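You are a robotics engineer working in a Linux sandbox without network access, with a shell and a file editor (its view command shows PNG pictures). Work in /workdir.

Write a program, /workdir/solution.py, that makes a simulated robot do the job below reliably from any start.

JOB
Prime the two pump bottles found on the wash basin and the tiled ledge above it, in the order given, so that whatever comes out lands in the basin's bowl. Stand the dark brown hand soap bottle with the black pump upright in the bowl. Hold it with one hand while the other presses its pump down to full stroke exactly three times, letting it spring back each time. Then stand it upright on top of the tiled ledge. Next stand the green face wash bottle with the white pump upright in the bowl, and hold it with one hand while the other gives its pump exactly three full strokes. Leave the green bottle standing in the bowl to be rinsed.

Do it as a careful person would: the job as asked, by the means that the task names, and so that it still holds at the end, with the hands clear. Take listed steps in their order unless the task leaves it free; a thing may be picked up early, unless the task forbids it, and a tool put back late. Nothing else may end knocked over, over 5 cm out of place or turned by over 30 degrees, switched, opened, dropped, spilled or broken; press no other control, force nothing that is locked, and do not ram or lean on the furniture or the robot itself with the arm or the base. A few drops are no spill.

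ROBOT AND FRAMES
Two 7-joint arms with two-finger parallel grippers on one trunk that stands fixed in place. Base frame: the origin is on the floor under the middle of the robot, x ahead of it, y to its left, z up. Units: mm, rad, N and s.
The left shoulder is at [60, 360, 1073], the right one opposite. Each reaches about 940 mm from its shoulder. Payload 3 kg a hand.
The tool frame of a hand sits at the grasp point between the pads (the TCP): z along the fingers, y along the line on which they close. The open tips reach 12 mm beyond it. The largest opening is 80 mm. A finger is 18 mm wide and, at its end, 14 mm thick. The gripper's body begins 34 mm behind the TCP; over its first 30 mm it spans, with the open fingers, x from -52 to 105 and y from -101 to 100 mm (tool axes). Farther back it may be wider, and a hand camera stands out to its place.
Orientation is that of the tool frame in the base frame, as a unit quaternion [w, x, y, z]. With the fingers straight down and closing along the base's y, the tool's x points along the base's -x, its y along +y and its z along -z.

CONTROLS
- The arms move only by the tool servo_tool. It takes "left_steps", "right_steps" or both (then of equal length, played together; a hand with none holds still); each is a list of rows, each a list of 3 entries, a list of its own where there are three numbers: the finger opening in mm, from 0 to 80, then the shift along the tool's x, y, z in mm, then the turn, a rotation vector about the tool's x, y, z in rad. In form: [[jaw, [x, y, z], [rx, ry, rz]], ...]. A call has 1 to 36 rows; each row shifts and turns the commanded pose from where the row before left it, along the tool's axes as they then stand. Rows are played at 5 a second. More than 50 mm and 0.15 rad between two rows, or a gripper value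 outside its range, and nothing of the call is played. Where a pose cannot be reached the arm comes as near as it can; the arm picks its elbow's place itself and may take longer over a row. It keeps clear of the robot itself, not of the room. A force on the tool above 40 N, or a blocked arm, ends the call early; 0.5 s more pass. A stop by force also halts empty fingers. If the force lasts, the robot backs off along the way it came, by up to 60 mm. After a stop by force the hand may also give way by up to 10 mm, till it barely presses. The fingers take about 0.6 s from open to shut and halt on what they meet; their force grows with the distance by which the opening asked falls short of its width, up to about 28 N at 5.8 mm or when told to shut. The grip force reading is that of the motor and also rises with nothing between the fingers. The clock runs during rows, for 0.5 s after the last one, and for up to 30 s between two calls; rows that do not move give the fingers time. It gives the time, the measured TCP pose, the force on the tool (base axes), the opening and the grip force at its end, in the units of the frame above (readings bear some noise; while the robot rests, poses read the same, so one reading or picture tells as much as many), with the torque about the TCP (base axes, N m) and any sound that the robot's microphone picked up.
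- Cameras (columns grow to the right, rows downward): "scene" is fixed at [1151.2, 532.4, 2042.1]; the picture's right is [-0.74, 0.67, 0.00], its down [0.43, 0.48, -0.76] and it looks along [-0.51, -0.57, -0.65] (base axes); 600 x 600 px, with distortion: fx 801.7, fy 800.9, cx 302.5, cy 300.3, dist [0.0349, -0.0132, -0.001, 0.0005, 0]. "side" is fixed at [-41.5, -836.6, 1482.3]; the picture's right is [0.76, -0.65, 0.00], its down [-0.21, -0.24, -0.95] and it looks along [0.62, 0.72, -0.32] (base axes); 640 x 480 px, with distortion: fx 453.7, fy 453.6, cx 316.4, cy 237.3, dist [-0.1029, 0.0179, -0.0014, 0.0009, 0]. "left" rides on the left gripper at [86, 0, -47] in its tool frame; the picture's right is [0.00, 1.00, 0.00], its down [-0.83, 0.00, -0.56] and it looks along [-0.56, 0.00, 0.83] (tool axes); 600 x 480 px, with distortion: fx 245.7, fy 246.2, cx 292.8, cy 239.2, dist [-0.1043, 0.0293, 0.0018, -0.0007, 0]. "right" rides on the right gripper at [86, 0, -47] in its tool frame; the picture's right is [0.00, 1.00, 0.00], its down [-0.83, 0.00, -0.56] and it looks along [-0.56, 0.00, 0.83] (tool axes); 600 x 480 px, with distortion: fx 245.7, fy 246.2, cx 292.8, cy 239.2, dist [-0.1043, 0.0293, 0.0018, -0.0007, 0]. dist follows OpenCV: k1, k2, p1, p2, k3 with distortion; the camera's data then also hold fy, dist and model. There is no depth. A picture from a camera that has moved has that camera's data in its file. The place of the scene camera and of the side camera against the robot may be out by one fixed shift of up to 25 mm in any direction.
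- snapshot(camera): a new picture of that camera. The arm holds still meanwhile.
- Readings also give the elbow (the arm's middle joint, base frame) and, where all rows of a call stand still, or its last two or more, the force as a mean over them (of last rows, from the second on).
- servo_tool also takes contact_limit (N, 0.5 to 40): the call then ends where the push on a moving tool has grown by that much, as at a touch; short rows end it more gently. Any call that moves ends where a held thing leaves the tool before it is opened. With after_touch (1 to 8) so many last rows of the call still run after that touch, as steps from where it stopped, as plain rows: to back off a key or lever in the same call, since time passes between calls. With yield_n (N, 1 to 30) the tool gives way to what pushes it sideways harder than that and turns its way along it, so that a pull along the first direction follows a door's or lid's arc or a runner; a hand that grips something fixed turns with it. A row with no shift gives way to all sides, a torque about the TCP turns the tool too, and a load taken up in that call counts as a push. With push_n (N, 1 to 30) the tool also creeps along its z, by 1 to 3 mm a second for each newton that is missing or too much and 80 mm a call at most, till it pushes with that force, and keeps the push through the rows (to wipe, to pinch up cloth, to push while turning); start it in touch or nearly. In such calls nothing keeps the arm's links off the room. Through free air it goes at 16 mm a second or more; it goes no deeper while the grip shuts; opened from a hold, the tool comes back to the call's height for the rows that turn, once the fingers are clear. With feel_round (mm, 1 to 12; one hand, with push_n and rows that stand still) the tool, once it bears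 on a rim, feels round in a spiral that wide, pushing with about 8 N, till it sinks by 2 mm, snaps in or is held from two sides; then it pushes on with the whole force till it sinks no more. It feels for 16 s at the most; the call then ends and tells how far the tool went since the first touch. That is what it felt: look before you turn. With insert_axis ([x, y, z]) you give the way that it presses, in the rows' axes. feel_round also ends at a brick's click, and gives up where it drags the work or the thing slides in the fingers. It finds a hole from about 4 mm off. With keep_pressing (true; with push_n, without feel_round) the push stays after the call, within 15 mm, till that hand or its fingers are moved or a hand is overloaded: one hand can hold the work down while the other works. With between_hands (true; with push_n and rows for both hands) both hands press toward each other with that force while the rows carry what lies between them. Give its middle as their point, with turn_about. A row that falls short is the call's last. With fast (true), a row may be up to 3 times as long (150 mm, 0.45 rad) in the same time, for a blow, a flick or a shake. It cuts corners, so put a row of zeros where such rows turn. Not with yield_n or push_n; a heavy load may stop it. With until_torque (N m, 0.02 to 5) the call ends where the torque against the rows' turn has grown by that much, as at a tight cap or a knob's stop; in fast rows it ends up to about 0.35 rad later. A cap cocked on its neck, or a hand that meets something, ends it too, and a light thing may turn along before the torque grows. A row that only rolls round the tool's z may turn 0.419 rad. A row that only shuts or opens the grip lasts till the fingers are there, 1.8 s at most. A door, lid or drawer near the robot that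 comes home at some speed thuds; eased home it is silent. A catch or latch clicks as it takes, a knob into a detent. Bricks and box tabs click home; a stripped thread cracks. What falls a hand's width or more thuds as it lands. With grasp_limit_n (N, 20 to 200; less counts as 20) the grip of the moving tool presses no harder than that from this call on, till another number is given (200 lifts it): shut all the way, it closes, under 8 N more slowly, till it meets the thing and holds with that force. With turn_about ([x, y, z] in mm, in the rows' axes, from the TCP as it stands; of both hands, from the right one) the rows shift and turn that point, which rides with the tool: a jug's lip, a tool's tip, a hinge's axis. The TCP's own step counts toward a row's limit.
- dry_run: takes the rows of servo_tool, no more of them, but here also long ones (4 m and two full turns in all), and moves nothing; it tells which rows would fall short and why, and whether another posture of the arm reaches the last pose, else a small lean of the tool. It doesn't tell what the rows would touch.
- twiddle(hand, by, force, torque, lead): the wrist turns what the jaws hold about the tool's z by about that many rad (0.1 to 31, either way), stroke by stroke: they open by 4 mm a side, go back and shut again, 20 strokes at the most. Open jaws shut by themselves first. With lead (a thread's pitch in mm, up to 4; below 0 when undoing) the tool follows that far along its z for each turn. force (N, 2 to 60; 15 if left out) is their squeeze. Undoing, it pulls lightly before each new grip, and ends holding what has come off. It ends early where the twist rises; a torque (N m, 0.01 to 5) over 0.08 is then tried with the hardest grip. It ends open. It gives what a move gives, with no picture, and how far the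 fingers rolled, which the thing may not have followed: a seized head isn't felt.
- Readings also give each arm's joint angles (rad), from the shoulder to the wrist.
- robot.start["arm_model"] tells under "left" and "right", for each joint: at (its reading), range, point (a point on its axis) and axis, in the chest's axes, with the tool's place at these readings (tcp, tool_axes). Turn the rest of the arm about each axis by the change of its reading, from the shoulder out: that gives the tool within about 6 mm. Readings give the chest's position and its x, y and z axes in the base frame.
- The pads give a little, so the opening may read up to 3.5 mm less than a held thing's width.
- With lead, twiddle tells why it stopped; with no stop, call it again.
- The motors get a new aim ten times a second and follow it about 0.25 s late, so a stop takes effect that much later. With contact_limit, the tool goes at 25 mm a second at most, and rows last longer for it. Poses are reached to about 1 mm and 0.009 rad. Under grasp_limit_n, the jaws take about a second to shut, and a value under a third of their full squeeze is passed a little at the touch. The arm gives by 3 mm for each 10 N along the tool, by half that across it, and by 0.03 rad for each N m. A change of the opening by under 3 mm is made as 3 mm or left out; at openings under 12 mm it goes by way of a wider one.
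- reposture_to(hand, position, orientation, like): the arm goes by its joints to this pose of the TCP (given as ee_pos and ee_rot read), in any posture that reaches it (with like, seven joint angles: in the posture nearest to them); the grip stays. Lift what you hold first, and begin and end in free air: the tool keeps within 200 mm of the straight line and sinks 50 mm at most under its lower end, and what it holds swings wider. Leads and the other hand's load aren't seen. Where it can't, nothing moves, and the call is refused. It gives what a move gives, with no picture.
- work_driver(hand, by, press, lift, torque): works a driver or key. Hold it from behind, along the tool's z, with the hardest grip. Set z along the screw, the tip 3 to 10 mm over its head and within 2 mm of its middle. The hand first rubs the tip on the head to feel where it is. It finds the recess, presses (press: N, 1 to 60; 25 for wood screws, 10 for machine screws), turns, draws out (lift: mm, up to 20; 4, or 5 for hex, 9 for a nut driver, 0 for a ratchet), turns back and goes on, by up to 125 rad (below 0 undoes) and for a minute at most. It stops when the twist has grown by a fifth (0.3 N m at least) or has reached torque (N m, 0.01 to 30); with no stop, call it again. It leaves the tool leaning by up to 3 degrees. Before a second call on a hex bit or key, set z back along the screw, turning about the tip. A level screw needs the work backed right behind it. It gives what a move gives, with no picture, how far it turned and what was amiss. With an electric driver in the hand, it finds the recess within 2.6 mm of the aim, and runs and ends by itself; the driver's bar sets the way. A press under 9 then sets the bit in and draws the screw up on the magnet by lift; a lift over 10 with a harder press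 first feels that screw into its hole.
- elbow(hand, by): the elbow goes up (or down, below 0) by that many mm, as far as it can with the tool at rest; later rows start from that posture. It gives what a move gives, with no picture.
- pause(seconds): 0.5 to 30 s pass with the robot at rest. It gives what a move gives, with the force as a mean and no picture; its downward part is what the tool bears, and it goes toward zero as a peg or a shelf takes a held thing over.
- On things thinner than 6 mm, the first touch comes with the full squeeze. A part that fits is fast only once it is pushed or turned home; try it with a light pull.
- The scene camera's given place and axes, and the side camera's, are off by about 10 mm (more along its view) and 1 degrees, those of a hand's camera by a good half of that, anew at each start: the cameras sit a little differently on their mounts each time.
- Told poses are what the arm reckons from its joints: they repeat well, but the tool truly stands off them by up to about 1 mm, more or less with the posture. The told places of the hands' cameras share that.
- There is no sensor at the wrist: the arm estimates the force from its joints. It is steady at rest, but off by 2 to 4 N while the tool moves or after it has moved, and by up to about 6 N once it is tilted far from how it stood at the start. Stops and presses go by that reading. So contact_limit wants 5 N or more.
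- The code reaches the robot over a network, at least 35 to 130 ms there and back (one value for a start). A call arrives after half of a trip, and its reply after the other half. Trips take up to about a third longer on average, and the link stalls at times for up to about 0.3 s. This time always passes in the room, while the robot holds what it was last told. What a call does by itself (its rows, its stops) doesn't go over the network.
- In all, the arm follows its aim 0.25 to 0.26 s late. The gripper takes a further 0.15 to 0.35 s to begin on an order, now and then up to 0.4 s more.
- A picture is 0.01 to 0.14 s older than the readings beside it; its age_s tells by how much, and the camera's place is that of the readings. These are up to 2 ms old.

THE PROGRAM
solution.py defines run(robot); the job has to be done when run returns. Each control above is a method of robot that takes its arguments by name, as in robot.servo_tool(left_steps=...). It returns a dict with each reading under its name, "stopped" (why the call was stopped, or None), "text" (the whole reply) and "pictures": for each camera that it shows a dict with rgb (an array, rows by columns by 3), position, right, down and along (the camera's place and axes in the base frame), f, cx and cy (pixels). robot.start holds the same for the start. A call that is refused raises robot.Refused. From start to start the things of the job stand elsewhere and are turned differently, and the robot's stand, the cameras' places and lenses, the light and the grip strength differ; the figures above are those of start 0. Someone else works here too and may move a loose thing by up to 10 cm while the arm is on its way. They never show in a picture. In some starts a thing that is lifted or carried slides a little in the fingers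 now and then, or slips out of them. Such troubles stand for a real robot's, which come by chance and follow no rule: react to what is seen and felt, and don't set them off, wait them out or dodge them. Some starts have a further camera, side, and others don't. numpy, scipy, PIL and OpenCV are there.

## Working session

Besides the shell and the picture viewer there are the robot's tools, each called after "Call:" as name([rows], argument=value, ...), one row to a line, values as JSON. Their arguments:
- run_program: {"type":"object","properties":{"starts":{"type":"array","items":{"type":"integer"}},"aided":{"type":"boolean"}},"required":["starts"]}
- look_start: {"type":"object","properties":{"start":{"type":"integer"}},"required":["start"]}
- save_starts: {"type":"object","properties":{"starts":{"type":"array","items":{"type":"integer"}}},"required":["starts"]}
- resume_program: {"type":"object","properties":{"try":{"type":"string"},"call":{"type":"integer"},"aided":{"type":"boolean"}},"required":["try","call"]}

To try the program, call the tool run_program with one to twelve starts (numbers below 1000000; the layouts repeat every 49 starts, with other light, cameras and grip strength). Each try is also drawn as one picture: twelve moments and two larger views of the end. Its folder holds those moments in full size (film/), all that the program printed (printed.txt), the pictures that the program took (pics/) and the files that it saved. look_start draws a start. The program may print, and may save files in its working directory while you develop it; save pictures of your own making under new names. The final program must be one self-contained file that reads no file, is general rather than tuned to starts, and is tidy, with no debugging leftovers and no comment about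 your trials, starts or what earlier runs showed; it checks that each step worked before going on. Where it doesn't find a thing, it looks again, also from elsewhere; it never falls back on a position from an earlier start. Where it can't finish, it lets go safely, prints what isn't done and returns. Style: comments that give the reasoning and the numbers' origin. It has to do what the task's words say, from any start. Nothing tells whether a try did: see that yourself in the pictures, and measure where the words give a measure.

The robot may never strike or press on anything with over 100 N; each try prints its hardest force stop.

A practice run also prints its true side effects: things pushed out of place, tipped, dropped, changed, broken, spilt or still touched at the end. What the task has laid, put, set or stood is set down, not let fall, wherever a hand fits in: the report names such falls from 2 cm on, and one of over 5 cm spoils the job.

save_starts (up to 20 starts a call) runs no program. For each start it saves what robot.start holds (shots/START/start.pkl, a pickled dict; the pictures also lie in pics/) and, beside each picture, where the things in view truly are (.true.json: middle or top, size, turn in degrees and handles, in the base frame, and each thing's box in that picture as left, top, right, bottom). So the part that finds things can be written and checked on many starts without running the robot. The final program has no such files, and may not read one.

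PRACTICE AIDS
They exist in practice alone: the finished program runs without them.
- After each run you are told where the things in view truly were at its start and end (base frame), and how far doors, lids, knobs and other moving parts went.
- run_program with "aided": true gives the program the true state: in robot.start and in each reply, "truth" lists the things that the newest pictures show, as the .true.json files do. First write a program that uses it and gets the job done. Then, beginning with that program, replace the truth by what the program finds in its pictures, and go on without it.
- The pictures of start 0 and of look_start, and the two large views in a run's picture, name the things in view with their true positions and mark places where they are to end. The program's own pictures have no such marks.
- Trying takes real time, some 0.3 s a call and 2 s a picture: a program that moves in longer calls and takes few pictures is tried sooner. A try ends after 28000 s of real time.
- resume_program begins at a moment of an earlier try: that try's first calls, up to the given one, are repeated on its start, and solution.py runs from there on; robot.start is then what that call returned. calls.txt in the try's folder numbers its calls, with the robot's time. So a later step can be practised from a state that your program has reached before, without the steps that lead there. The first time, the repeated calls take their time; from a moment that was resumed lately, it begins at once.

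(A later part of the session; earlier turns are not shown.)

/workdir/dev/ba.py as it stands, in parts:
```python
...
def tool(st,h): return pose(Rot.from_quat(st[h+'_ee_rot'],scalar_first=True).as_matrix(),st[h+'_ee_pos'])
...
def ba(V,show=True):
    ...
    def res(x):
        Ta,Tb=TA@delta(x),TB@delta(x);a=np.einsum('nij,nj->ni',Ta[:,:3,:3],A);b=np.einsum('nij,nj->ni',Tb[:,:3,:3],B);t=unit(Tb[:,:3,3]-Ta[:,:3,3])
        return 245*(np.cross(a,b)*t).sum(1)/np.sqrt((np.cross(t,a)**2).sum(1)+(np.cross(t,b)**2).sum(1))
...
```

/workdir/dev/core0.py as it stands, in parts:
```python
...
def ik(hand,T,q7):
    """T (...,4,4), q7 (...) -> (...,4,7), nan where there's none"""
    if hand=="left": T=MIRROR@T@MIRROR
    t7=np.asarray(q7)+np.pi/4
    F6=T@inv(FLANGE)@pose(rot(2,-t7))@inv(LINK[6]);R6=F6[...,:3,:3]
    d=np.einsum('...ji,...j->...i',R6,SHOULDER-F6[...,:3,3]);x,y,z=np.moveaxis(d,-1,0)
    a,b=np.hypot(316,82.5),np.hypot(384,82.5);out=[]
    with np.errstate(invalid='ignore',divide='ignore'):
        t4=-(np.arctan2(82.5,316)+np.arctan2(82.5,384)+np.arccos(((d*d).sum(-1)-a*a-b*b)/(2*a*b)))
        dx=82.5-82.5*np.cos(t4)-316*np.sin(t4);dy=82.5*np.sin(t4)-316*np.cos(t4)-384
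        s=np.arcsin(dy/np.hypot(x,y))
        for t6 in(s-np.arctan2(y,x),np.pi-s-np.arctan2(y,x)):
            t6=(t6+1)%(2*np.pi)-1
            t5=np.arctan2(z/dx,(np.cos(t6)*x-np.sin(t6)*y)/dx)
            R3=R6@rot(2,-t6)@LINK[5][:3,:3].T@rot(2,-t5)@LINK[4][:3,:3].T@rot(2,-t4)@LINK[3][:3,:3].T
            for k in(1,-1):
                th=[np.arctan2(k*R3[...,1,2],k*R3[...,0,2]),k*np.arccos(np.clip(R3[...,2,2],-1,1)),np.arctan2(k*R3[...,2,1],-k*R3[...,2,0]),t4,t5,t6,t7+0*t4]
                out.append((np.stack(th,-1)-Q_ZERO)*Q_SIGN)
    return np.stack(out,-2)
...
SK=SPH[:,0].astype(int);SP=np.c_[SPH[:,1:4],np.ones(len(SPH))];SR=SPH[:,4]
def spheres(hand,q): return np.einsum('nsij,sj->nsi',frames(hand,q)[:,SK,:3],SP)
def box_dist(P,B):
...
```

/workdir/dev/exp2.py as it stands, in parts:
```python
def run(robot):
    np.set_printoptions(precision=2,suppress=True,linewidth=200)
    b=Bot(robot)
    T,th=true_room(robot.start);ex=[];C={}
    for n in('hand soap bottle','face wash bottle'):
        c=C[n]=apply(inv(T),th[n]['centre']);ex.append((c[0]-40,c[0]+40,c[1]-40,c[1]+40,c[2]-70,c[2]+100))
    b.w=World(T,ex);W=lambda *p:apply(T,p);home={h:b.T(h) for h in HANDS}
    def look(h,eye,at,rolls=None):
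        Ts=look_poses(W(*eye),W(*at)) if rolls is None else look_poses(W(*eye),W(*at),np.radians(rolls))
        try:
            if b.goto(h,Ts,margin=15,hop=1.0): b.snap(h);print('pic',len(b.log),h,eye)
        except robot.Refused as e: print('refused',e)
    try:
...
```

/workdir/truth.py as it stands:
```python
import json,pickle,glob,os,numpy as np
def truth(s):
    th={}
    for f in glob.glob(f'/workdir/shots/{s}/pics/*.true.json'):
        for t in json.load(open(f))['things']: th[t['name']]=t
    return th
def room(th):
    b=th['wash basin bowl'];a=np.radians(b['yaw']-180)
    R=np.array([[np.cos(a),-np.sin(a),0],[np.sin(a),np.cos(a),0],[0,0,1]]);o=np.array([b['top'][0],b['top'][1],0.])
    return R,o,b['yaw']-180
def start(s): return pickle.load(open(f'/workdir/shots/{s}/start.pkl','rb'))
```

```bash
cd /workdir; mkdir -p src; cat > src/1_base.py <<'E'
"""Prime two pump bottles in a wash basin with a two-armed robot.

The program finds the basin and the bottles in its pictures, and plans every
move against a model of the arms and of the fittings round the basin.  Each
bottle is stood in the bowl and let go, then held by its collar with one hand,
nozzle pointing away from that hand, while the other hand presses the pump.

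Units are mm, rad and N.  Poses are 4 x 4 matrices in the base frame unless a
name or comment says otherwise.  Two more frames are used:
  room:   origin on the floor under the middle of the bowl, u towards the wall,
          v to the left along it, z up;
  bottle: origin in the middle of its foot, x along its nozzle, z up.
"""
from collections import namedtuple

import cv2
import numpy as np
from scipy.optimize import least_squares
from scipy.spatial.transform import Rotation

HANDS = ("left", "right")
OTHER = {"left": "right", "right": "left"}
UP = np.array([0.0, 0.0, 1.0])
inv, norm, rad = np.linalg.inv, np.linalg.norm, np.radians


class Setback(Exception):
    """A step went wrong in a way that a fresh look and a new plan may mend."""


class GiveUp(Exception):
    """The job can't be finished safely."""


# ---------------------------------------------------------------- geometry

def rot(axis, angle):
    """Rotation matrices about axis 0, 1 or 2, for any array of angles."""
    angle = np.asarray(angle, float)
    i, j = (axis + 1) % 3, (axis + 2) % 3
    R = np.zeros(angle.shape + (3, 3))
    R[..., axis, axis] = 1
    R[..., i, i] = R[..., j, j] = np.cos(angle)
    R[..., j, i] = np.sin(angle)
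    R[..., i, j] = -R[..., j, i]
    return R


def pose(R=np.eye(3), p=(0, 0, 0)):
    R, p = np.asarray(R, float), np.asarray(p, float)
    T = np.zeros(np.broadcast_shapes(R.shape[:-2], p.shape[:-1]) + (4, 4))
    T[..., :3, :3], T[..., :3, 3], T[..., 3, 3] = R, p, 1
    return T


def shifted(T, by):
    return pose(p=by) @ T


def backed(T, mm):
    """The tool pose T drawn back along its fingers."""
    return T @ pose(p=(0, 0, -mm))


def apply(T, points):
    """Points (n, 3) moved by one pose, or by each of a stack of poses."""
    offset = T[..., None, :3, 3] if T.ndim > 2 else T[:3, 3]
    return np.asarray(points, float) @ np.swapaxes(T[..., :3, :3], -1, -2) + offset


def unit(v):
    v = np.asarray(v, float)
    return v / norm(v, axis=-1, keepdims=True)


def wrap(angle):
    return (angle + np.pi) % (2 * np.pi) - np.pi


def heading(T):
    return np.arctan2(T[..., 1, 0], T[..., 0, 0])


def turn_between(A, B):
    """Rotation vector, in base axes, that takes pose A to pose B."""
    return Rotation.from_matrix(B[..., :3, :3] @ np.swapaxes(A[..., :3, :3], -1, -2)).as_rotvec()


def between(A, B, count):
    """count evenly spaced poses on the straight way from A (left out) to B."""
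    turn, shift = turn_between(A, B), B[..., :3, 3] - A[..., :3, 3]
    return [pose(Rotation.from_rotvec(turn * f).as_matrix() @ A[..., :3, :3], A[..., :3, 3] + shift * f)
            for f in np.arange(1, count + 1) / count]


def combos(*values):
    """Every combination of the values, as one flat array for each."""
    return [a.ravel() for a in np.meshgrid(*values, indexing="ij")]


def ring(radius, z, count):
    a = np.arange(count) * 2 * np.pi / count
    return np.c_[radius * np.cos(a), radius * np.sin(a), np.full(count, z)]


# -------------------------------------------------------------- kinematics
# Link lengths and joint ranges are those of robot.start["arm_model"], written as
# modified Denavit-Hartenberg rows (a, d, alpha) for the right arm.  The left arm
# is its mirror image at the same joint readings.

LINKS = [pose(rot(0, rad(alpha))) @ pose(p=(a, 0, d)) for a, d, alpha in
         [(0, 333, 0), (0, 0, -90), (0, 316, 90), (82.5, 0, 90), (-82.5, 384, -90), (0, 0, 90), (88, 0, 90)]]
FLANGE = pose(rot(2, 0.75 * np.pi), (0, 0, 207))
FOOT = pose(p=(60, -360, 740))
SHOULDER = (FOOT @ LINKS[0])[:3, 3]
MIRROR = np.diag([1.0, -1, 1, 1])
Q_SIGN = np.array([1.0, 1, 1, -1, 1, -1, 1])
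Q_ZERO = np.array([0, 0, 0, 0, 0, np.pi, np.pi / 4])
# The elbow is straight at 0.47 rad, so that is taken as its lower end.
Q_LOW = np.array([-2.86, -1.72, -2.86, 0.47, -2.86, -0.57, -3.64])
Q_HIGH = np.array([2.86, 1.72, 2.86, 3.03, 2.86, 3.12, 2.07])
JOINT_ROOM = 0.17       # plans keep this far from the ends: reposture_to may land 0.1 rad off


def frames(hand, q):
    """Poses (n, 9, 4, 4) of the foot, the seven links and the tool."""
    angles = np.atleast_2d(q) * Q_SIGN + Q_ZERO
    F = np.empty((len(angles), 9, 4, 4))
    F[:, 0] = FOOT
    for i in range(7):
        F[:, i + 1] = F[:, i] @ LINKS[i] @ pose(rot(2, angles[:, i]))
    F[:, 8] = F[:, 7] @ FLANGE
    if hand == "left":
        F = MIRROR @ F
        F[:, 8] = F[:, 8] @ MIRROR
    return F


def tool_pose(hand, q):
    return frames(hand, q)[0, 8]


def joint_room(q):
    return np.minimum(q - Q_LOW, Q_HIGH - q).min(-1)


def postures(hand, T, rng, samples=24):
    """Joint readings that reach the tool poses T (n, 4, 4), and the index of each one's pose.

    With the last joint fixed the arm has a closed solution: the wrist's distance from
    the shoulder gives the elbow, its direction the joints 5 and 6, the rest the shoulder.
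    """
    if hand == "left":
        T = MIRROR @ T @ MIRROR
    spread = (np.arange(samples) + rng.random((len(T), 1))) / samples
    t7 = Q_LOW[6] + spread * (Q_HIGH[6] - Q_LOW[6]) + Q_ZERO[6]
    wrist = T[:, None] @ inv(FLANGE) @ pose(rot(2, -t7)) @ inv(LINKS[6])
    d = np.einsum("...ji,...j->...i", wrist[..., :3, :3], SHOULDER - wrist[..., :3, 3])
    x, y, z = np.moveaxis(d, -1, 0)
    upper, fore, offset = 316, 384, 82.5
    a, b = np.hypot(upper, offset), np.hypot(fore, offset)
    found = []
    with np.errstate(invalid="ignore", divide="ignore"):
        t4 = -(np.arctan2(offset, upper) + np.arctan2(offset, fore)
               + np.arccos(((d * d).sum(-1) - a * a - b * b) / (2 * a * b)))
        across = offset - offset * np.cos(t4) - upper * np.sin(t4)
        lean = np.arcsin((offset * np.sin(t4) - upper * np.cos(t4) - fore) / np.hypot(x, y))
        for t6 in (lean, np.pi - lean):
            t6 = (t6 - np.arctan2(y, x) + 1) % (2 * np.pi) - 1
            t5 = np.arctan2(z / across, (np.cos(t6) * x - np.sin(t6) * y) / across)
            R = wrist[..., :3, :3]
            for link, angle in ((5, t6), (4, t5), (3, t4)):
                R = R @ rot(2, -angle) @ LINKS[link][:3, :3].T
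            for k in (1, -1):
                angles = [np.arctan2(k * R[..., 1, 2], k * R[..., 0, 2]), k * np.arccos(R[..., 2, 2]),
                          np.arctan2(k * R[..., 2, 1], -k * R[..., 2, 0]), t4, t5, t6, t7]
                found.append((np.stack(angles, -1) - Q_ZERO) * Q_SIGN)
    Q = np.concatenate(found, 1)
    usable = joint_room(Q) > JOINT_ROOM
    return Q[usable], np.nonzero(usable)[0]


def follow(hand, q, way, counts):
    """Foresee the joints while servo_tool takes the tool through the poses of way.

    servo_tool makes the smallest joint change that does each step, and so does this.
    Takes n start postures and n poses for each leg.  Returns the joints (n, steps, 7) and,
    for each start, the least room to a joint's end (below 0 where the arm can't follow).
    """
    q = np.atleast_2d(q)
    last, track, room = frames(hand, q)[:, 8], [q], joint_room(q)
    for goal, count in zip(way, counts):
        goal = np.broadcast_to(goal, last.shape)
        for T in between(last, goal, count):
            T = MIRROR @ T @ MIRROR if hand == "left" else T
            before = q
            for _ in range(2):
                F = frames("right", q)
                axes = F[:, 1:8, :3, 2] * Q_SIGN[:, None]
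                # Lengths are scaled by 300 mm so that shifts and turns weigh alike.
                J = np.concatenate([np.cross(axes, F[:, 8:, :3, 3] - F[:, 1:8, :3, 3]) / 300, axes], 2)
                miss = np.c_[(T[:, :3, 3] - F[:, 8, :3, 3]) / 300, turn_between(F[:, 8], T)]
                step = J @ np.linalg.solve(np.swapaxes(J, 1, 2) @ J + 1e-4 * np.eye(6), miss[..., None])
                q = q + step[..., 0]
            # A large joint step, or a miss that lasts, means a singular posture.
            wild = (np.abs(q - before).max(1) > 0.45) | (norm(miss, axis=1) > 0.04)
            room = np.minimum(room, np.where(wild, -1, joint_room(q)))
            track.append(q)
        last = goal
    return np.stack(track, 1), room

E
cat > src/2_world.py <<'E'

# ------------------------------------------------------- shapes and clearance
# The robot and the bottles are covered with balls (x, y, z, radius), the fittings with
# boxes and upright posts.  Sizes were measured in close pictures, the bowl's by touch.

# Balls in the links' frames, some 8 mm larger than the links.
LINK_BALLS = {
    0: [(0, 0, 70, 85), (-80, 0, 50, 85)],
    1: [(0, -75, 0, 62), (0, -20, 0, 64), (0, 0, -130, 68)],
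    2: [(0, 0, 20, 64), (0, 0, 75, 62), (0, -80, 15, 66), (0, -155, 0, 66)],
    3: [(0, 0, -85, 66), (40, 25, -30, 64), (82, 58, 0, 62), (82, 10, 0, 63)],
    4: [(0, 0, 10, 63), (0, 0, 58, 62), (-45, 40, 25, 64), (-82, 85, 0, 66)],
    5: [(0, 0, -220, 65), (0, 45, -180, 56), (0, 75, -140, 44), (0, 85, -100, 42), (0, 90, -55, 46),
        (0, 82, 0, 57), (0, 35, 0, 57)],
    6: [(0, 0, 5, 56), (45, 10, 5, 56), (88, 42, 0, 54), (88, 5, 0, 53), (88, -28, 0, 52)],
    7: [(0, 0, 72, 51), (42, 42, 83, 36)]}
ARM_LINK = np.array([link for link, balls in LINK_BALLS.items() for _ in balls])
ARM_BALLS = np.array([ball for balls in LINK_BALLS.values() for ball in balls], float)
# The gripper's body tapers to a palm 32 mm thick; then its camera, the camera's stalk,
# and the box on the other side.
PALM_BALLS = np.array(
    [(x, y, -45.5, 12) for x in (-5, 5) for y in np.linspace(-89, 89, 16)]
    + [(0, y, -64, 24) for y in np.linspace(-78, 78, 9)]
    + [(0, y, -88, 33 - abs(y) / 9) for y in np.linspace(-78, 78, 7)]
    + [(0, y, -110, 24) for y in (-75, 75)]
    + [(92, 0, -66, 23), (68, 0, -79, 11), (50, 0, -86, 11), (-38, 0, -55, 21), (-38, 0, -72, 21)])
# One finger, with y counted from the face of its pad.
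FINGER_BALLS = np.array([(-3, 7, 5, 7), (3, 7, 5, 7), (-3, 7, -3, 7), (3, 7, -3, 7), (-3, 12, -12, 8),
                         (3, 12, -12, 8), (0, 15, -21, 11), (0, 15, -30, 11.5)])


def hand_balls(jaw):
    finger = FINGER_BALLS + (0, jaw / 2, 0, 0)
    return np.r_[PALM_BALLS, finger, finger * (1, -1, 1, 1)]


def moved(T, balls):
    centres = apply(T, balls[:, :3])
    return np.concatenate([centres, np.broadcast_to(balls[:, 3:], centres.shape[:-1] + (1,))], -1)


def arm_balls(F):
    links = F[:, ARM_LINK, :3]
    centres = np.einsum("nsij,sj->nsi", links[..., :3], ARM_BALLS[:, :3]) + links[..., 3]
    return np.concatenate([centres, np.broadcast_to(ARM_BALLS[:, 3:], centres.shape[:-1] + (1,))], -1)


def robot_balls(hand, q, jaw):
    F = frames(hand, q)
    return np.concatenate([arm_balls(F), moved(F[:, 8], hand_balls(jaw))], 1)


def ball_gap(A, B):
    """Least gap between each set of balls in A (n, a, 4) and the balls B (b, 4) or (n, b, 4)."""
    A, B = A.astype("f4"), B.astype("f4")
    a, b = A[..., :3], B[..., :3]
    square = (a * a).sum(-1)[..., None] + (b * b).sum(-1)[..., None, :] - 2 * a @ np.swapaxes(b, -1, -2)
    return ((np.sqrt(np.abs(square)) - B[..., None, :, 3]).min(-1) - A[..., 3]).min(-1)


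def box(u0, u1, v0, v1, z0, z1):
    """A solid is its middle, its half sizes and the radius by which its plan is rounded out."""
    return (u0 + u1) / 2, (v0 + v1) / 2, (z0 + z1) / 2, (u1 - u0) / 2, (v1 - v0) / 2, (z1 - z0) / 2, 0


def post(u, v, radius, z0, z1):
    return u, v, (z0 + z1) / 2, 0, 0, (z1 - z0) / 2, radius


def solid_gap(centres, radii, solids):
    """Least gap between each set of balls (n, a) and the solids."""
    centres, solids = centres.astype("f4"), solids.astype("f4")
    u, v, z = (np.maximum(np.abs(centres[..., i, None] - solids[:, i]) - solids[:, 3 + i], 0) for i in range(3))
    flat = np.maximum(np.sqrt(u * u + v * v) - solids[:, 6], 0)
    return (np.sqrt((flat * flat + z * z).min(-1)) - radii).min(-1)


BOWL_Z, DECK_Z, LEDGE_Z = 766.5, 880.0, 1195.0      # the three levels on which bottles stand
WALL_U = 290.0                                      # the tiled wall, and the ledge's front edge
DRAIN = np.array([31.0, 0.0])
FITTINGS = np.array([
    box(WALL_U, 900, -1150, 412, 0, LEDGE_Z), box(495, 900, -2000, 2000, 0, 2500),
    box(455, 900, -300, 330, 1270, 2100),           # mirror
    box(290, 900, 360, 1600, 1270, 2200),           # wall cabinet with its handles
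    box(-290, 900, 470, 2000, 0, 895), box(20, 900, 510, 2000, 0, 1170),    # counter, things on it
    box(-150, 900, -1500, -1000, 0, 2500),          # shower curtain
    box(275, 900, -740, -480, 900, 1150),           # flush plate
    # The basin: its floor, and its sloping sides as two steps, the upper one being rim and deck.
    box(-197, 290, -300, 300, 600, BOWL_Z),
    box(-197, -110, -300, 300, 600, 820), box(105, 290, -300, 300, 600, 820),
    box(-197, 290, -300, -165, 600, 820), box(-197, 290, 165, 300, 600, 820),
    box(-197, -145, -300, 300, 600, DECK_Z), box(135, 290, -300, 300, 600, DECK_Z),
    box(-197, 290, -300, -230, 600, DECK_Z), box(-197, 290, 230, 300, 600, DECK_Z),
    # The tap's body, spout and lever, and the plug on the deck.
    post(238, 12, 23, 880, 1015), box(125, 238, -6, 30, 932, 963), box(150, 238, -2, 26, 1005, 1018),
    post(240, 245, 28, 880, 910),
    # What stands at the ledge's two ends: spray bottle, boxes, basket and plaster box.
    post(436, -269, 17, 1195, 1293), box(400, 500, -432, -322, 1195, 1305),
    box(325, 500, -1150, -535, 1195, 1420), box(330, 400, 290, 405, 1195, 1270)])
# The robot's own table and camera mast, in the base frame.
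ROBOT_STAND = np.array([box(-200, 165, -480, 480, 680, 740), box(-175, -65, -55, 55, 740, 1750)])


class Bottle:
    """Shape of one pump bottle, in the bottle frame, and where it was last seen."""

    STROKE = 11.0

    def __init__(self, name, half_axes, long_axis, shoulder, collar, top, nozzle):
        self.name, self.half_axes, self.long_axis = name, half_axes, long_axis
        self.shoulder, self.collar, self.top, self.nozzle = shoulder, collar, top, nozzle
        self.pose = None
        (long, short), (low, high, neck) = half_axes, collar
        oval = rot(2, long_axis)
        columns = [oval @ (x, 0, 0) for x in {long - short, short - long}]
        self.body_balls = np.array(
            [(*(c + (0, 0, z)), short) for c in columns for z in np.linspace(short, low + 1 - short, 5)]
            + [(*(oval @ (p * (long - 8, short - 8, 1))), 8) for p in ring(1, 8, 8)]
            + [(0, 0, (low + high) / 2, neck)])
        self.pump_balls = np.array(
            [(0, 0, top - 9, 9)] + [(*p, 5.5) for p in ring(neck - 6.5, top - 5, 6)]
            + [(f * nozzle, 0, top - drop, 4.5) for f, drop in ((0.45, 4), (0.6, 4), (0.76, 5), (0.92, 9))])
        self.balls = np.r_[self.body_balls, self.pump_balls]


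def the_bottles():
    """collar is its lower edge, upper edge and radius; nozzle is its reach from the axis."""
    return (Bottle("hand soap", half_axes=(34, 24.5), long_axis=rad(-28), shoulder=94,
                   collar=(121, 138, 13.3), top=166, nozzle=42),
            Bottle("face wash", half_axes=(32, 32), long_axis=0, shoulder=87,
                   collar=(113, 131, 14.5), top=160, nozzle=39))


class Obstacles:
    """The fittings, at the room's pose, and some balls: bottles and an arm that stands still."""

    def __init__(self, room, *balls):
        self.room, self.to_room = room, inv(room)
        self.balls = np.concatenate([np.array([[0, 0, 0, 1.0]]), *balls])

    def plus(self, *balls):
        return Obstacles(self.room, self.balls, *balls)

    def gap(self, balls):
        """Least gap for each set of balls (n, a, 4); in batches, which keeps the arrays small."""
        gaps = [np.empty(0)]
        for i in range(0, len(balls), 64):
            B = balls[i:i + 64]
            centres, radii = B[..., :3], B[..., 3]
            gaps.append(np.minimum.reduce([solid_gap(centres @ self.to_room[:3, :3].T + self.to_room[:3, 3], radii, FITTINGS),
                                           solid_gap(centres, radii, ROBOT_STAND), ball_gap(B, self.balls)]))
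        return np.concatenate(gaps)

    def hand_gap(self, T, jaw):
        return self.gap(moved(T, hand_balls(jaw)))

    def arm_gap(self, hand, q, load=None):
        """Gap of the links to the obstacles, and of wrist, gripper and load to their own arm."""
        F = frames(hand, q)
        arm = arm_balls(F)
        front = [arm[:, ARM_LINK >= 6], moved(F[:, 8], PALM_BALLS[32:])]
        if load is not None:
            front.append(moved(F[:, 8], load))
        own = ball_gap(np.concatenate(front, 1), arm[:, ARM_LINK <= 3])
        return np.minimum(self.gap(arm[:, ARM_LINK >= 2]), own)

    def whole_gap(self, hand, q, jaw):
        return np.minimum(self.arm_gap(hand, q), self.hand_gap(frames(hand, q)[:, 8], jaw))

E
cat > dev/t1.py <<'E'
exec(open('/workdir/src/1_base.py').read()+open('/workdir/src/2_world.py').read())
import time
rng=np.random.default_rng(0);q=rng.uniform(Q_LOW,Q_HIGH,(2000,7))
o=Obstacles(pose(p=(360,105,0)),robot_balls('right',np.array([0,-.5,0,2,0,1.2,0]),80)[0])
t=time.time();o.arm_gap('left',q);print(time.time()-t);t=time.time();o.hand_gap(frames('left',q)[:,8],80);print(time.time()-t)
T=frames('left',q)[:,8];t=time.time();Q,i=postures('left',T,rng);print(time.time()-t,len(Q),np.abs(frames('left',Q)[:,8]-T[i]).max())
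t=time.time();tr,r=follow('left',q,[shifted(T,(0,0,100))],[10]);print(time.time()-t,(r>0).mean(),np.abs(frames('left',tr[r>0,-1])[:,8]-shifted(T,(0,0,100))[r>0]).max())
E
OMP_NUM_THREADS=1 python3 dev/t1.py
```

```text
0.07185959815979004
0.09418535232543945
0.12484526634216309 22665 1.1368683772161603e-11
0.11422348022460938 0.6065 27.68190241009819
```

```bash
cd /workdir; cat > src/3_plan.py <<'E'

# ----------------------------------------------------------------- planning
# Moves near things are straight lines made by servo_tool, whose joints follow() foresees.
# They begin and end at a "stage" pose in free air; between stages an arm goes by its joints.
# Plans are ranked by a merit, which is in the main their clearance in mm.

PAD_MIDDLE = 3.0        # the pads reach from 6 mm behind the TCP to 12 mm beyond it
STAND_OFF = 85.0        # from here the hand's camera sees the whole bottle before the grip
LEAST_GAP = 3.0         # about the error of a place found from near by
FREE_AIR = 30.0         # least clearance of a stage pose
HOVER = 22.0            # a bottle is lowered by touch from here: more than a collar can slide in the pads

Grips = namedtuple("Grips", "tool jaw width bearing merit")
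Visit = namedtuple("Visit", "hand way track jaw merit")
Transfer = namedtuple("Transfer", "visit tool width carry away merit")
Priming = namedtuple("Priming", "hold tool width press bearing merit")


def aimed(bearing, tilt, roll):
    """Tool axes with level jaws, pointing along bearing and tilt below the level.

    With roll 0 the hand's camera is underneath, with roll pi it is on top.
    """
    return rot(2, bearing) @ rot(1, np.pi / 2 + tilt) @ rot(2, roll)


def subset(table, which):
    return type(table)(*(column[which] for column in table))


def grips_on(bottle):
    """Ways to take the bottle, as tool poses in the bottle frame, that touch nothing else of it.

    The collar is best: it is round and slim, and the bottle hangs upright from it.  Where the
    nozzle is in the way of that, the body is taken, an oval one across its flat sides.
    """
    (long, short), (low, high, neck) = bottle.half_axes, bottle.collar
    around, middle = rad(np.arange(0, 360, 10)), (low + high) / 2
    flat = around if long == short else bottle.long_axis + rad([-8, 0, 8, 172, 180, 188])
    kinds = [  # bearings, height of the pads, how far they stay short of the axis, opening, width, merit
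        (around, middle + 2.5, 0, 58, 2 * neck, 6), (around, middle + 2.5, 0, 38, 2 * neck, 0),
        (flat, bottle.shoulder - 8, 3, 80, 2 * short, 0)]
    parts = []
    for bearings, height, short_by, jaw, width, merit in kinds:
        bearing, tilt, roll = combos(bearings, rad(np.arange(0, 51, 10)), [0, np.pi])
        tool = backed(pose(aimed(bearing, tilt, roll), height * UP), PAD_MIDDLE + short_by)
        gap = np.minimum.reduce(
            [ball_gap(moved(backed(tool, mm), hand_balls(jaw)), bottle.balls) for mm in (0, 12, 24, 36)]
            + [ball_gap(moved(tool, hand_balls(width)), bottle.pump_balls)])
        same = np.ones(len(tool))
        kind = Grips(tool, jaw * same, width * same, bearing, merit + 1.5 * np.minimum(gap, 8) - 4 * tilt)
        parts.append(subset(kind, gap > LEAST_GAP))
    return Grips(*map(np.concatenate, zip(*parts)))


def by_jaw(measure, T, jaws):
    """measure(poses, jaw) for poses that each have an opening of their own."""
    gaps = np.empty(len(T))
    for jaw in np.unique(jaws):
        gaps[jaws == jaw] = measure(T[jaws == jaw], jaw)
    return gaps


def best_of_each(group, merit, count):
    """Indices of the count highest merits within each group."""
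    order = np.lexsort((-merit, group))
    rank = np.arange(len(order)) - np.searchsorted(group[order], group[order])
    return order[rank < count]


def posture_merit(arm_gap, room):
    return np.minimum(arm_gap, 45) / 4 + 20 * np.minimum(room, 0.55)


class Planner:
    """Plans in a room of known pose.  An arm that isn't at work is taken to be parked."""

    OUT_STEPS = (5, 4)      # steps checked between target and stand-off, and on to the stage

    def __init__(self, room, rng):
        self.room, self.rng = room, rng
        self.empty = Obstacles(room)
        self.parking = {hand: self.choose_parking(hand) for hand in HANDS}

    def choose_parking(self, hand):
        """Folded, fingers down, and swung outwards, as far from bowl and ledge as the room lets it."""
        swing, lean = combos(rad(np.arange(-130, 1, 10)), [-0.7, -0.5, -0.3])
        bend, zero = np.full(len(swing), 1.7), np.zeros(len(swing))
        Q = np.c_[swing, lean, zero, bend, zero, np.pi - lean - bend, zero - 0.8]
        work = apply(self.room, [(0, 0, 1000), (0, 0, 1300), (200, -200, 1300), (200, 200, 1300)])
        apart = ball_gap(robot_balls(hand, Q, 80)[:, np.argmax(ARM_LINK >= 5):], np.c_[work, np.zeros(4)])
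        return Q[np.argmax(np.minimum(apart, 500) + 8 * np.minimum(self.empty.whole_gap(hand, Q, 80), 70)
                           + 100 * swing)]

    def around(self, hand, bottles):
        """Obstacles for a hand: the room, these bottles and the other arm, parked."""
        return self.empty.plus(robot_balls(OTHER[hand], self.parking[OTHER[hand]], 80)[0],
                               *(moved(b.pose, b.balls) for b in bottles if b.pose is not None))

    def stages(self, T):
        """A pose in free air near each T: higher, and farther from the wall."""
        away = self.rng.uniform((-90, -30, 30), (-10, 30, 110), (len(T), 3))
        return shifted(T, away @ self.room[:3, :3].T)

    def way_gaps(self, hand, track, jaws, obstacles, target):
        """Least gaps of hand and arm along tracks (n, steps, 7) that end at a stage.

        The target's own balls count only from the stand-off on: grips_on has seen to the rest.
        """
        n, steps = track.shape[:2]
        tools = frames(hand, track.reshape(-1, 7))[:, 8]
        hand_gap = by_jaw(obstacles.hand_gap, tools, np.repeat(jaws, steps)).reshape(n, steps)
        obstacles = obstacles.plus(target)
        outer = tools.reshape(n, steps, 4, 4)[:, self.OUT_STEPS[0]:]
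        outer_gap = by_jaw(obstacles.hand_gap, outer.reshape(-1, 4, 4), np.repeat(jaws, outer.shape[1])).reshape(n, -1)
        arm_gap = obstacles.arm_gap(hand, track.reshape(-1, 7)).reshape(n, steps)
        staged = np.minimum(outer_gap[:, -1], arm_gap[:, -1]) > FREE_AIR
        return np.where(staged, np.minimum(hand_gap.min(1), outer_gap.min(1)), -1), arm_gap.min(1)

    def visits(self, hand, T, near, jaws, obstacles, target, count):
        """Up to count ways for each pose T to come from a stage, by way of near, to T.

        Returns the index of each way's pose, its poses (n, 3, 4, 4) and joints, both from T
        outwards, and its merit.
        """
        able = np.nonzero(np.minimum(by_jaw(obstacles.hand_gap, T, jaws),
                                     by_jaw(obstacles.hand_gap, near, jaws)) > LEAST_GAP)[0]
        Q, index = postures(hand, T[able], self.rng)
        index = able[index]
        if len(Q):
            gap = obstacles.plus(target).arm_gap(hand, Q)
            keep = best_of_each(index, posture_merit(gap, joint_room(Q)) + self.rng.uniform(0, 3, len(Q)), 3 * count)
            keep = keep[gap[keep] > LEAST_GAP]
            Q, index = Q[keep], index[keep]
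        if not len(Q):
            return index, np.empty((0, 3, 4, 4)), np.empty((0, sum(self.OUT_STEPS) + 1, 7)), np.empty(0)
        way = np.stack([T[index], near[index], self.stages(near[index])], 1)
        track, room = follow(hand, Q, [way[:, 1], way[:, 2]], self.OUT_STEPS)
        hand_gap, arm_gap = self.way_gaps(hand, track, jaws[index], obstacles, target)
        merit = 2 * np.minimum(hand_gap, 14) + posture_merit(arm_gap, room)
        good = np.nonzero((np.minimum(hand_gap, arm_gap) > LEAST_GAP) & (room > JOINT_ROOM))[0]
        good = good[best_of_each(index[good], merit[good], count)]
        return index[good], way[good], track[good], merit[good]

    def primings(self, bottle, at, others, any_nozzle=False):
        """Ways to hold the bottle, standing at pose at, with one hand and press it with the other.

        The nozzle has to point away from the holding hand, so that the squirt falls in the bowl.
        With any_nozzle, the bottle may still be turned to suit.  The best comes first.
        """
        low, high, neck = bottle.collar
        bearing, tilt, roll = combos(rad(np.arange(0, 360, 20) if any_nozzle else np.arange(-70, 71, 10)),
                                     rad([10, 20, 30]), [0, np.pi])
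        grip = backed(pose(aimed(bearing, tilt, roll), ((low + high) / 2 + 2.5) * UP), PAD_MIDDLE)
        holds, aside = at @ grip, np.zeros(len(grip)) if any_nozzle else np.abs(bearing)
        # The shut fingertips press, upright or leaning; their lowest edge is rounded by 4 mm.
        turn, lean, roll = combos(rad(np.arange(0, 360, 30)), rad([90, 72, 55]), [0, np.pi])
        R = aimed(turn, lean, roll)
        edge = np.c_[-5 * np.sign(np.round(R[:, 2, 0], 3)), np.zeros(len(R)), np.full(len(R), 8)]
        presses = at @ pose(R, (bottle.top + 4 - bottle.STROKE) * UP - np.einsum("nij,nj->ni", R, edge))
        target = moved(at, bottle.body_balls if any_nozzle else bottle.balls)
        found = []
        for hand in HANDS:
            other = OTHER[hand]
            h, h_way, h_track, h_merit = self.visits(hand, holds, backed(holds, STAND_OFF), np.full(len(holds), 58),
                                                     self.around(hand, others), target, 2)
            if not len(h):
                continue
            p, p_way, p_track, p_merit = self.visits(
                other, presses, shifted(presses, 60 * UP), np.zeros(len(presses)),
                self.empty.plus(*(moved(b.pose, b.balls) for b in others if b.pose is not None)), target, 2)
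            if not len(p):
                continue
            p_merit = p_merit + 12 * lean[p]
            pressing = [robot_balls(other, p_track[:, step], 0) for step in (0, self.OUT_STEPS[0], -1)]
            for i, held in enumerate(robot_balls(hand, h_track[:, 0], 2 * neck)):
                # The two pairs of fingers are near each other by design, and are left out.
                low_gap = ball_gap(pressing[0][:, :-16], held)
                low_gap = np.minimum(low_gap, ball_gap(pressing[0][:, -16:], held[:-16]))
                gap = np.minimum(low_gap, ball_gap(pressing[1], held))
                merit = np.where((gap > 12) & (ball_gap(pressing[2], held) > FREE_AIR),
                                 p_merit + 1.2 * np.minimum(gap, 28), -np.inf)
                j = np.argmax(merit)
                if np.isfinite(merit[j]):
                    found.append(Priming(Visit(hand, h_way[i], h_track[i], 58, h_merit[i]), grip[h[i]], 2 * neck,
                                         Visit(other, p_way[j], p_track[j], 0, p_merit[j]), heading(at) + bearing[h[i]],
                                         h_merit[i] + merit[j] - 8 * tilt[h[i]] - 5 * aside[h[i]]))
        return sorted(found, key=lambda priming: -priming.merit)

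    def bowl_places(self, bottle, others):
        """Bottle poses in the bowl from which it can be primed, and their merits.

        The spots lie beside the drain, and so far inside the flat floor (200 x 300 mm) that
        the nozzle's tip is over it whichever way it points.
        """
        places, merits, nozzles = [], [], rad(np.arange(0, 360, 10))
        for u, v in ((-40, 0), (-30, -55), (-30, 55), (10, -80), (10, 80)):
            at = self.room @ pose(p=(u, v, BOWL_Z))
            ways = self.primings(bottle, at, others, any_nozzle=True)
            if ways:
                aside = np.abs(wrap(nozzles[:, None] - [way.bearing for way in ways]))
                merit = np.where(aside < rad(55), [way.merit for way in ways] - 5 * aside, -np.inf).max(1)
                places.append(pose(rot(2, nozzles), at[:3, 3])[np.isfinite(merit)])
                merits.append(merit[np.isfinite(merit)])
        if not places:
            raise GiveUp("the hands can't both reach into the bowl")
        return np.concatenate(places), np.concatenate(merits)

    def ledge_places(self, others):
        """Bottle poses on the ledge's free stretch, well in from its edge and away from other bottles."""
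        u, v, nozzle = combos([345, 360], np.arange(-300, 241, 20), rad(np.arange(0, 360, 10)))
        places = self.room @ pose(rot(2, nozzle), np.c_[u, v, np.full(len(u), LEDGE_Z)])
        # Half a gripper, 100 mm, and a nozzle have to fit in beside the bottle that is taken next.
        apart = np.full(len(u), 200.0)
        for other in others:
            if other.pose is not None:
                apart = np.minimum(apart, norm(places[:, :3, 3] - other.pose[:3, 3], axis=1))
        return places[apart > 130], (apart - 200)[apart > 130] / 3

    def carry_ways(self, start, end):
        """Random ways between bottle poses: lift, off the ledge or deck, over the place, down."""
        n, rng, to_room = len(end), self.rng, inv(self.room)
        a, b = np.tile((to_room @ start)[:3, 3], (n, 1)), (to_room @ end)[:, :3, 3]
        lift = a + np.c_[np.where(np.abs(a[:, 2] - DECK_Z) < 50, -12, 0), np.zeros(n), np.full(n, 35)]
        over = b + np.outer(np.where(b[:, 2] > DECK_Z, 45, rng.uniform(45, 160, n)), UP)
        high, low = np.where(lift[:, 2:] > over[:, 2:], lift, over), np.where(lift[:, 2:] > over[:, 2:], over, lift)
        via = high + rng.uniform(0, 1, (n, 1)) * (low - high) * (1, 1, 0) + rng.uniform((-60, -50, 0), (0, 50, 30), (n, 3))
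        via[:, 0] = np.minimum(via[:, 0], rng.uniform(80, 220, n))
        turn = wrap(heading(end) - heading(start))
        halfway = heading(start) + turn * rng.uniform(0, 1, n)
        return [pose(start[:3, :3], apply(self.room, lift)), pose(rot(2, halfway), apply(self.room, via)),
                pose(end[:, :3, :3], apply(self.room, over)), end]

    def transfer(self, bottle, places, place_merits, others, grips=None, tries=3000):
        """The best way found to take the bottle and stand it at one of the places, or None."""
        grips, best = grips_on(bottle) if grips is None else grips, None
        T, target = bottle.pose @ grips.tool, moved(bottle.pose, bottle.balls)
        for hand in HANDS:
            obstacles = self.around(hand, others)
            g, way, track, merit = self.visits(hand, T, backed(T, STAND_OFF), grips.jaw, obstacles, target, 3)
            if not len(g):
                continue
            # Pair grips with places at random, the better ones more often.
            merit = merit + grips.merit[g]
            i, j = (self.rng.choice(len(m), 4 * tries, p=w / w.sum())
                    for m in (merit, place_merits) for w in [np.exp((m - m.max()) / 8)])
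            end = places[j] @ grips.tool[g[i]]
            wrist = apply(end, [(0, 0, -207)])[:, 0] * (1, 1 if hand == "right" else -1, 1)
            turn = np.abs(wrap(heading(places[j]) - heading(bottle.pose)))
            keep = np.nonzero((norm(wrist - SHOULDER, axis=1) < 790) & (turn < 2.4))[0][:2 * tries]
            keep = keep[by_jaw(obstacles.hand_gap, end[keep], grips.jaw[g[i[keep]]]) > 8][:tries]
            if not len(keep):
                continue
            i, j, turn = i[keep], j[keep], turn[keep]
            tool, jaws = grips.tool[g[i]], grips.jaw[g[i]]
            carry = [B @ tool for B in self.carry_ways(bottle.pose, places[j])]
            away = [backed(carry[-1], STAND_OFF), self.stages(backed(carry[-1], STAND_OFF))]
            steps = (2, 12, 12, 4)
            joints, room = follow(hand, track[i, 0], carry + away, steps + self.OUT_STEPS)
            score = merit[i] + place_merits[j] + 20 * np.minimum(room, 0.55) - 3 * turn
            ranked = [k for k in np.argsort(-score) if room[k] > JOINT_ROOM]
            for k in ranked[:400]:
                # What the check below adds is at most 24 for the hand and load and 11 for the arm.
                if best is not None and score[k] + 35 < best.merit + 2:
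                    break
                held, free = joints[k, :sum(steps) + 1], joints[k, sum(steps):]
                load, tools = moved(inv(tool[k]), bottle.balls), frames(hand, held)[:, 8]
                gap = min(obstacles.hand_gap(tools, grips.width[g[i[k]]]).min(),
                          obstacles.gap(moved(tools[steps[0]:-steps[-1]], load)).min())
                if gap < LEAST_GAP:
                    continue
                hand_gap, arm_gap = self.way_gaps(hand, free[None], jaws[k:k + 1], obstacles,
                                                  moved(places[j[k]], bottle.balls))
                gap, arm_gap = min(gap, hand_gap[0]), min(arm_gap[0], obstacles.arm_gap(hand, held, load).min())
                total = score[k] + 1.2 * min(gap, 20) + min(arm_gap, 45) / 4
                if min(gap, arm_gap) > LEAST_GAP and (best is None or total > best.merit):
                    best = Transfer(Visit(hand, way[i[k]], track[i[k]], jaws[k], merit[i[k]]), tool[k],
                                    grips.width[g[i[k]]], [T[k] for T in carry], [T[k] for T in away], total)
        return best

    def route(self, hand, start, goal, obstacles, jaw):
        """Joint postures from start to goal with clear straight lines between them, or None.

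        Two random trees grow towards each other (RRT-Connect).  The clearance asked for is
        that of the nearer end at first and grows with the distance from it, up to 55 mm.
        """
        ends = np.array([start, goal])
        end_gaps = obstacles.whole_gap(hand, ends, jaw) - 3

        def line(a, b):
            return a + np.linspace(0, 1, int(np.abs(b - a).max() / 0.05) + 2)[:, None] * (b - a)

        def clear(Q):
            asked = np.minimum((end_gaps + 30 * np.abs(Q[:, None] - ends).max(-1)).min(1), 55)
            return obstacles.whole_gap(hand, Q, jaw) >= asked

        def grow(tree, towards, reach):
            nearest = min(tree, key=lambda path: norm(path[-1] - towards))
            Q = line(nearest[-1], towards)[:reach]
            free = clear(Q)
            count = len(Q) if free.all() else np.argmin(free) - 1
            if count > 1:
                tree.append(nearest + [Q[count - 1]])
                return Q[count - 1]

        trees, path = ([[start]], [[goal]]), [start, goal] if clear(line(start, goal)).all() else None
        for turn in range(0 if path else 800):
            sample = start + self.rng.random() * (goal - start) + self.rng.normal(0, 0.3 + turn / 500, 7)
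            tip = grow(trees[turn % 2], np.clip(sample, Q_LOW + JOINT_ROOM, Q_HIGH - JOINT_ROOM), 16)
            met = None if tip is None else grow(trees[1 - turn % 2], tip, None)
            if met is not None and np.allclose(met, tip):
                path = trees[0][-1] + trees[1][-1][-2::-1]
                break
        if path is None:
            return None
        short, i = [start], 0
        while i < len(path) - 1:
            i = next((j for j in range(len(path) - 1, i + 1, -1) if clear(line(path[i], path[j])).all()), i + 1)
            short.append(path[i])
        return short

E
cat > dev/common.py <<'E'
import sys,glob,time,pickle,os;sys.path[:0]=['/workdir','/workdir/dev']
exec(''.join(open(f).read() for f in sorted(glob.glob('/workdir/src/[1-9]_*.py'))))
from truth import truth,start
np.set_printoptions(precision=2,suppress=True,linewidth=220)
def true_poses(th):
    b=th['wash basin bowl'];room=pose(rot(2,rad(b['yaw']-180)),b['top'][:2]+[0]);out=[]
    for n,a in(('hand soap',-152),('face wash',-90)):
        t=th[n+' bottle'];out.append(pose(rot(2,rad(t['yaw']+a)),t['centre'][:2]+[t['foot_top_z'][0]]))
    return room,out
def desc(room,T):
    T=inv(room)@T;z=T[:3,2];return '(%4.0f,%4.0f,%4.0f b%4.0f t%2.0f %s)'%(*T[:3,3],np.degrees(np.arctan2(z[1],z[0])),np.degrees(np.arcsin(-z[2])),'top' if T[2,0]>0 else 'und')
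E
cat > dev/t2.py <<'E'
from common import *
for s in map(int,sys.argv[1:]):
    room,P=true_poses(truth(s));B=the_bottles()
    for b,p in zip(B,P):b.pose=p
    t=time.time();pl=Planner(room,np.random.default_rng(0));out=f'{s:2d} '
    for k,b in enumerate(B):
        o=[B[1-k]]
        try: places,m=pl.bowl_places(b,o)
        except GiveUp: out+=' NO BOWL';break
        tr=pl.transfer(b,places,m-m.max(),o)
        if tr is None: out+=f' NO TRANSFER {k}';break
        out+=f"\n   in {tr.visit.hand[0]} j{tr.visit.jaw:.0f} m{tr.merit:.0f} v{tr.visit.merit:.0f} {desc(room,tr.visit.way[0])}>{desc(room,tr.carry[-1])}"
        b.pose=tr.carry[-1]@inv(tr.tool);pr=pl.primings(b,b.pose,o)
        if not pr: out+=' NO PRIME';break
        p=pr[0];out+=f" | hold {p.hold.hand[0]} m{p.merit:.0f}/{m.max():.0f} {desc(room,p.hold.way[0])[15:]} press {desc(room,p.press.way[0])[15:]}"
        if k==0:
            tr=pl.transfer(b,*pl.ledge_places(o),o)
            if tr is None: out+=' NO LEDGE';break
            out+=f" | out {tr.visit.hand[0]} j{tr.visit.jaw:.0f} m{tr.merit:.0f} {desc(room,tr.visit.way[0])[15:]}>{desc(room,tr.carry[-1])}";b.pose=tr.carry[-1]@inv(tr.tool)
    print(out,'%.0fs'%(time.time()-t),flush=True)
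E
export OMP_NUM_THREADS=1; python3 dev/t2.py 48 25 26 2 2>&1 | tail -30
```

```text
48  NO TRANSFER 0 12s
25 
   in r j38 m40 v25 ( 233, -40,1014 b  40 t30 top)>( -40,   3, 900 b -85 t30 top) | hold r m127/127  b-115 t20 und) press  b  65 t55 top) | out r j58 m110  b -75 t20 top)>( 358,  81,1328 b -30 t20 top)
   in r j58 m107 v66 ( 368,-158,1321 b  14 t30 top)>(   9, -78, 892 b -55 t30 top) | hold l m121/123  b -85 t10 und) press  b -97 t90 und) 38s
26 
   in l j58 m84 v58 ( 224, -91,1014 b -43 t50 top)>( -31, -53, 901 b -70 t50 top) | hold l m125/128  b-110 t10 und) press  b  60 t72 und) | out l j58 m110  b-100 t20 und)>( 344,-277,1328 b -70 t20 und)
   in l j58 m93 v67 ( 319,  70,1321 b -55 t20 und)>( -39,   2, 892 b-120 t20 und) | hold r m118/125  b 120 t20 und) press  b -70 t55 top) 23s
 2 
   in l j58 m99 v65 ( 234, -65,1014 b  37 t40 top)>(  10,  78, 900 b  80 t40 top) | hold r m122/122  b  80 t10 und) press  b -13 t90 top) | out l j58 m110  b  80 t20 top)>( 357, -41,1328 b  20 t20 top)
   in l j58 m106 v65 ( 368, 164,1321 b  47 t40 top)>(  10,  78, 893 b  80 t40 top) | hold r m118/120  b  80 t10 und) press  b -13 t90 top) 34s
```

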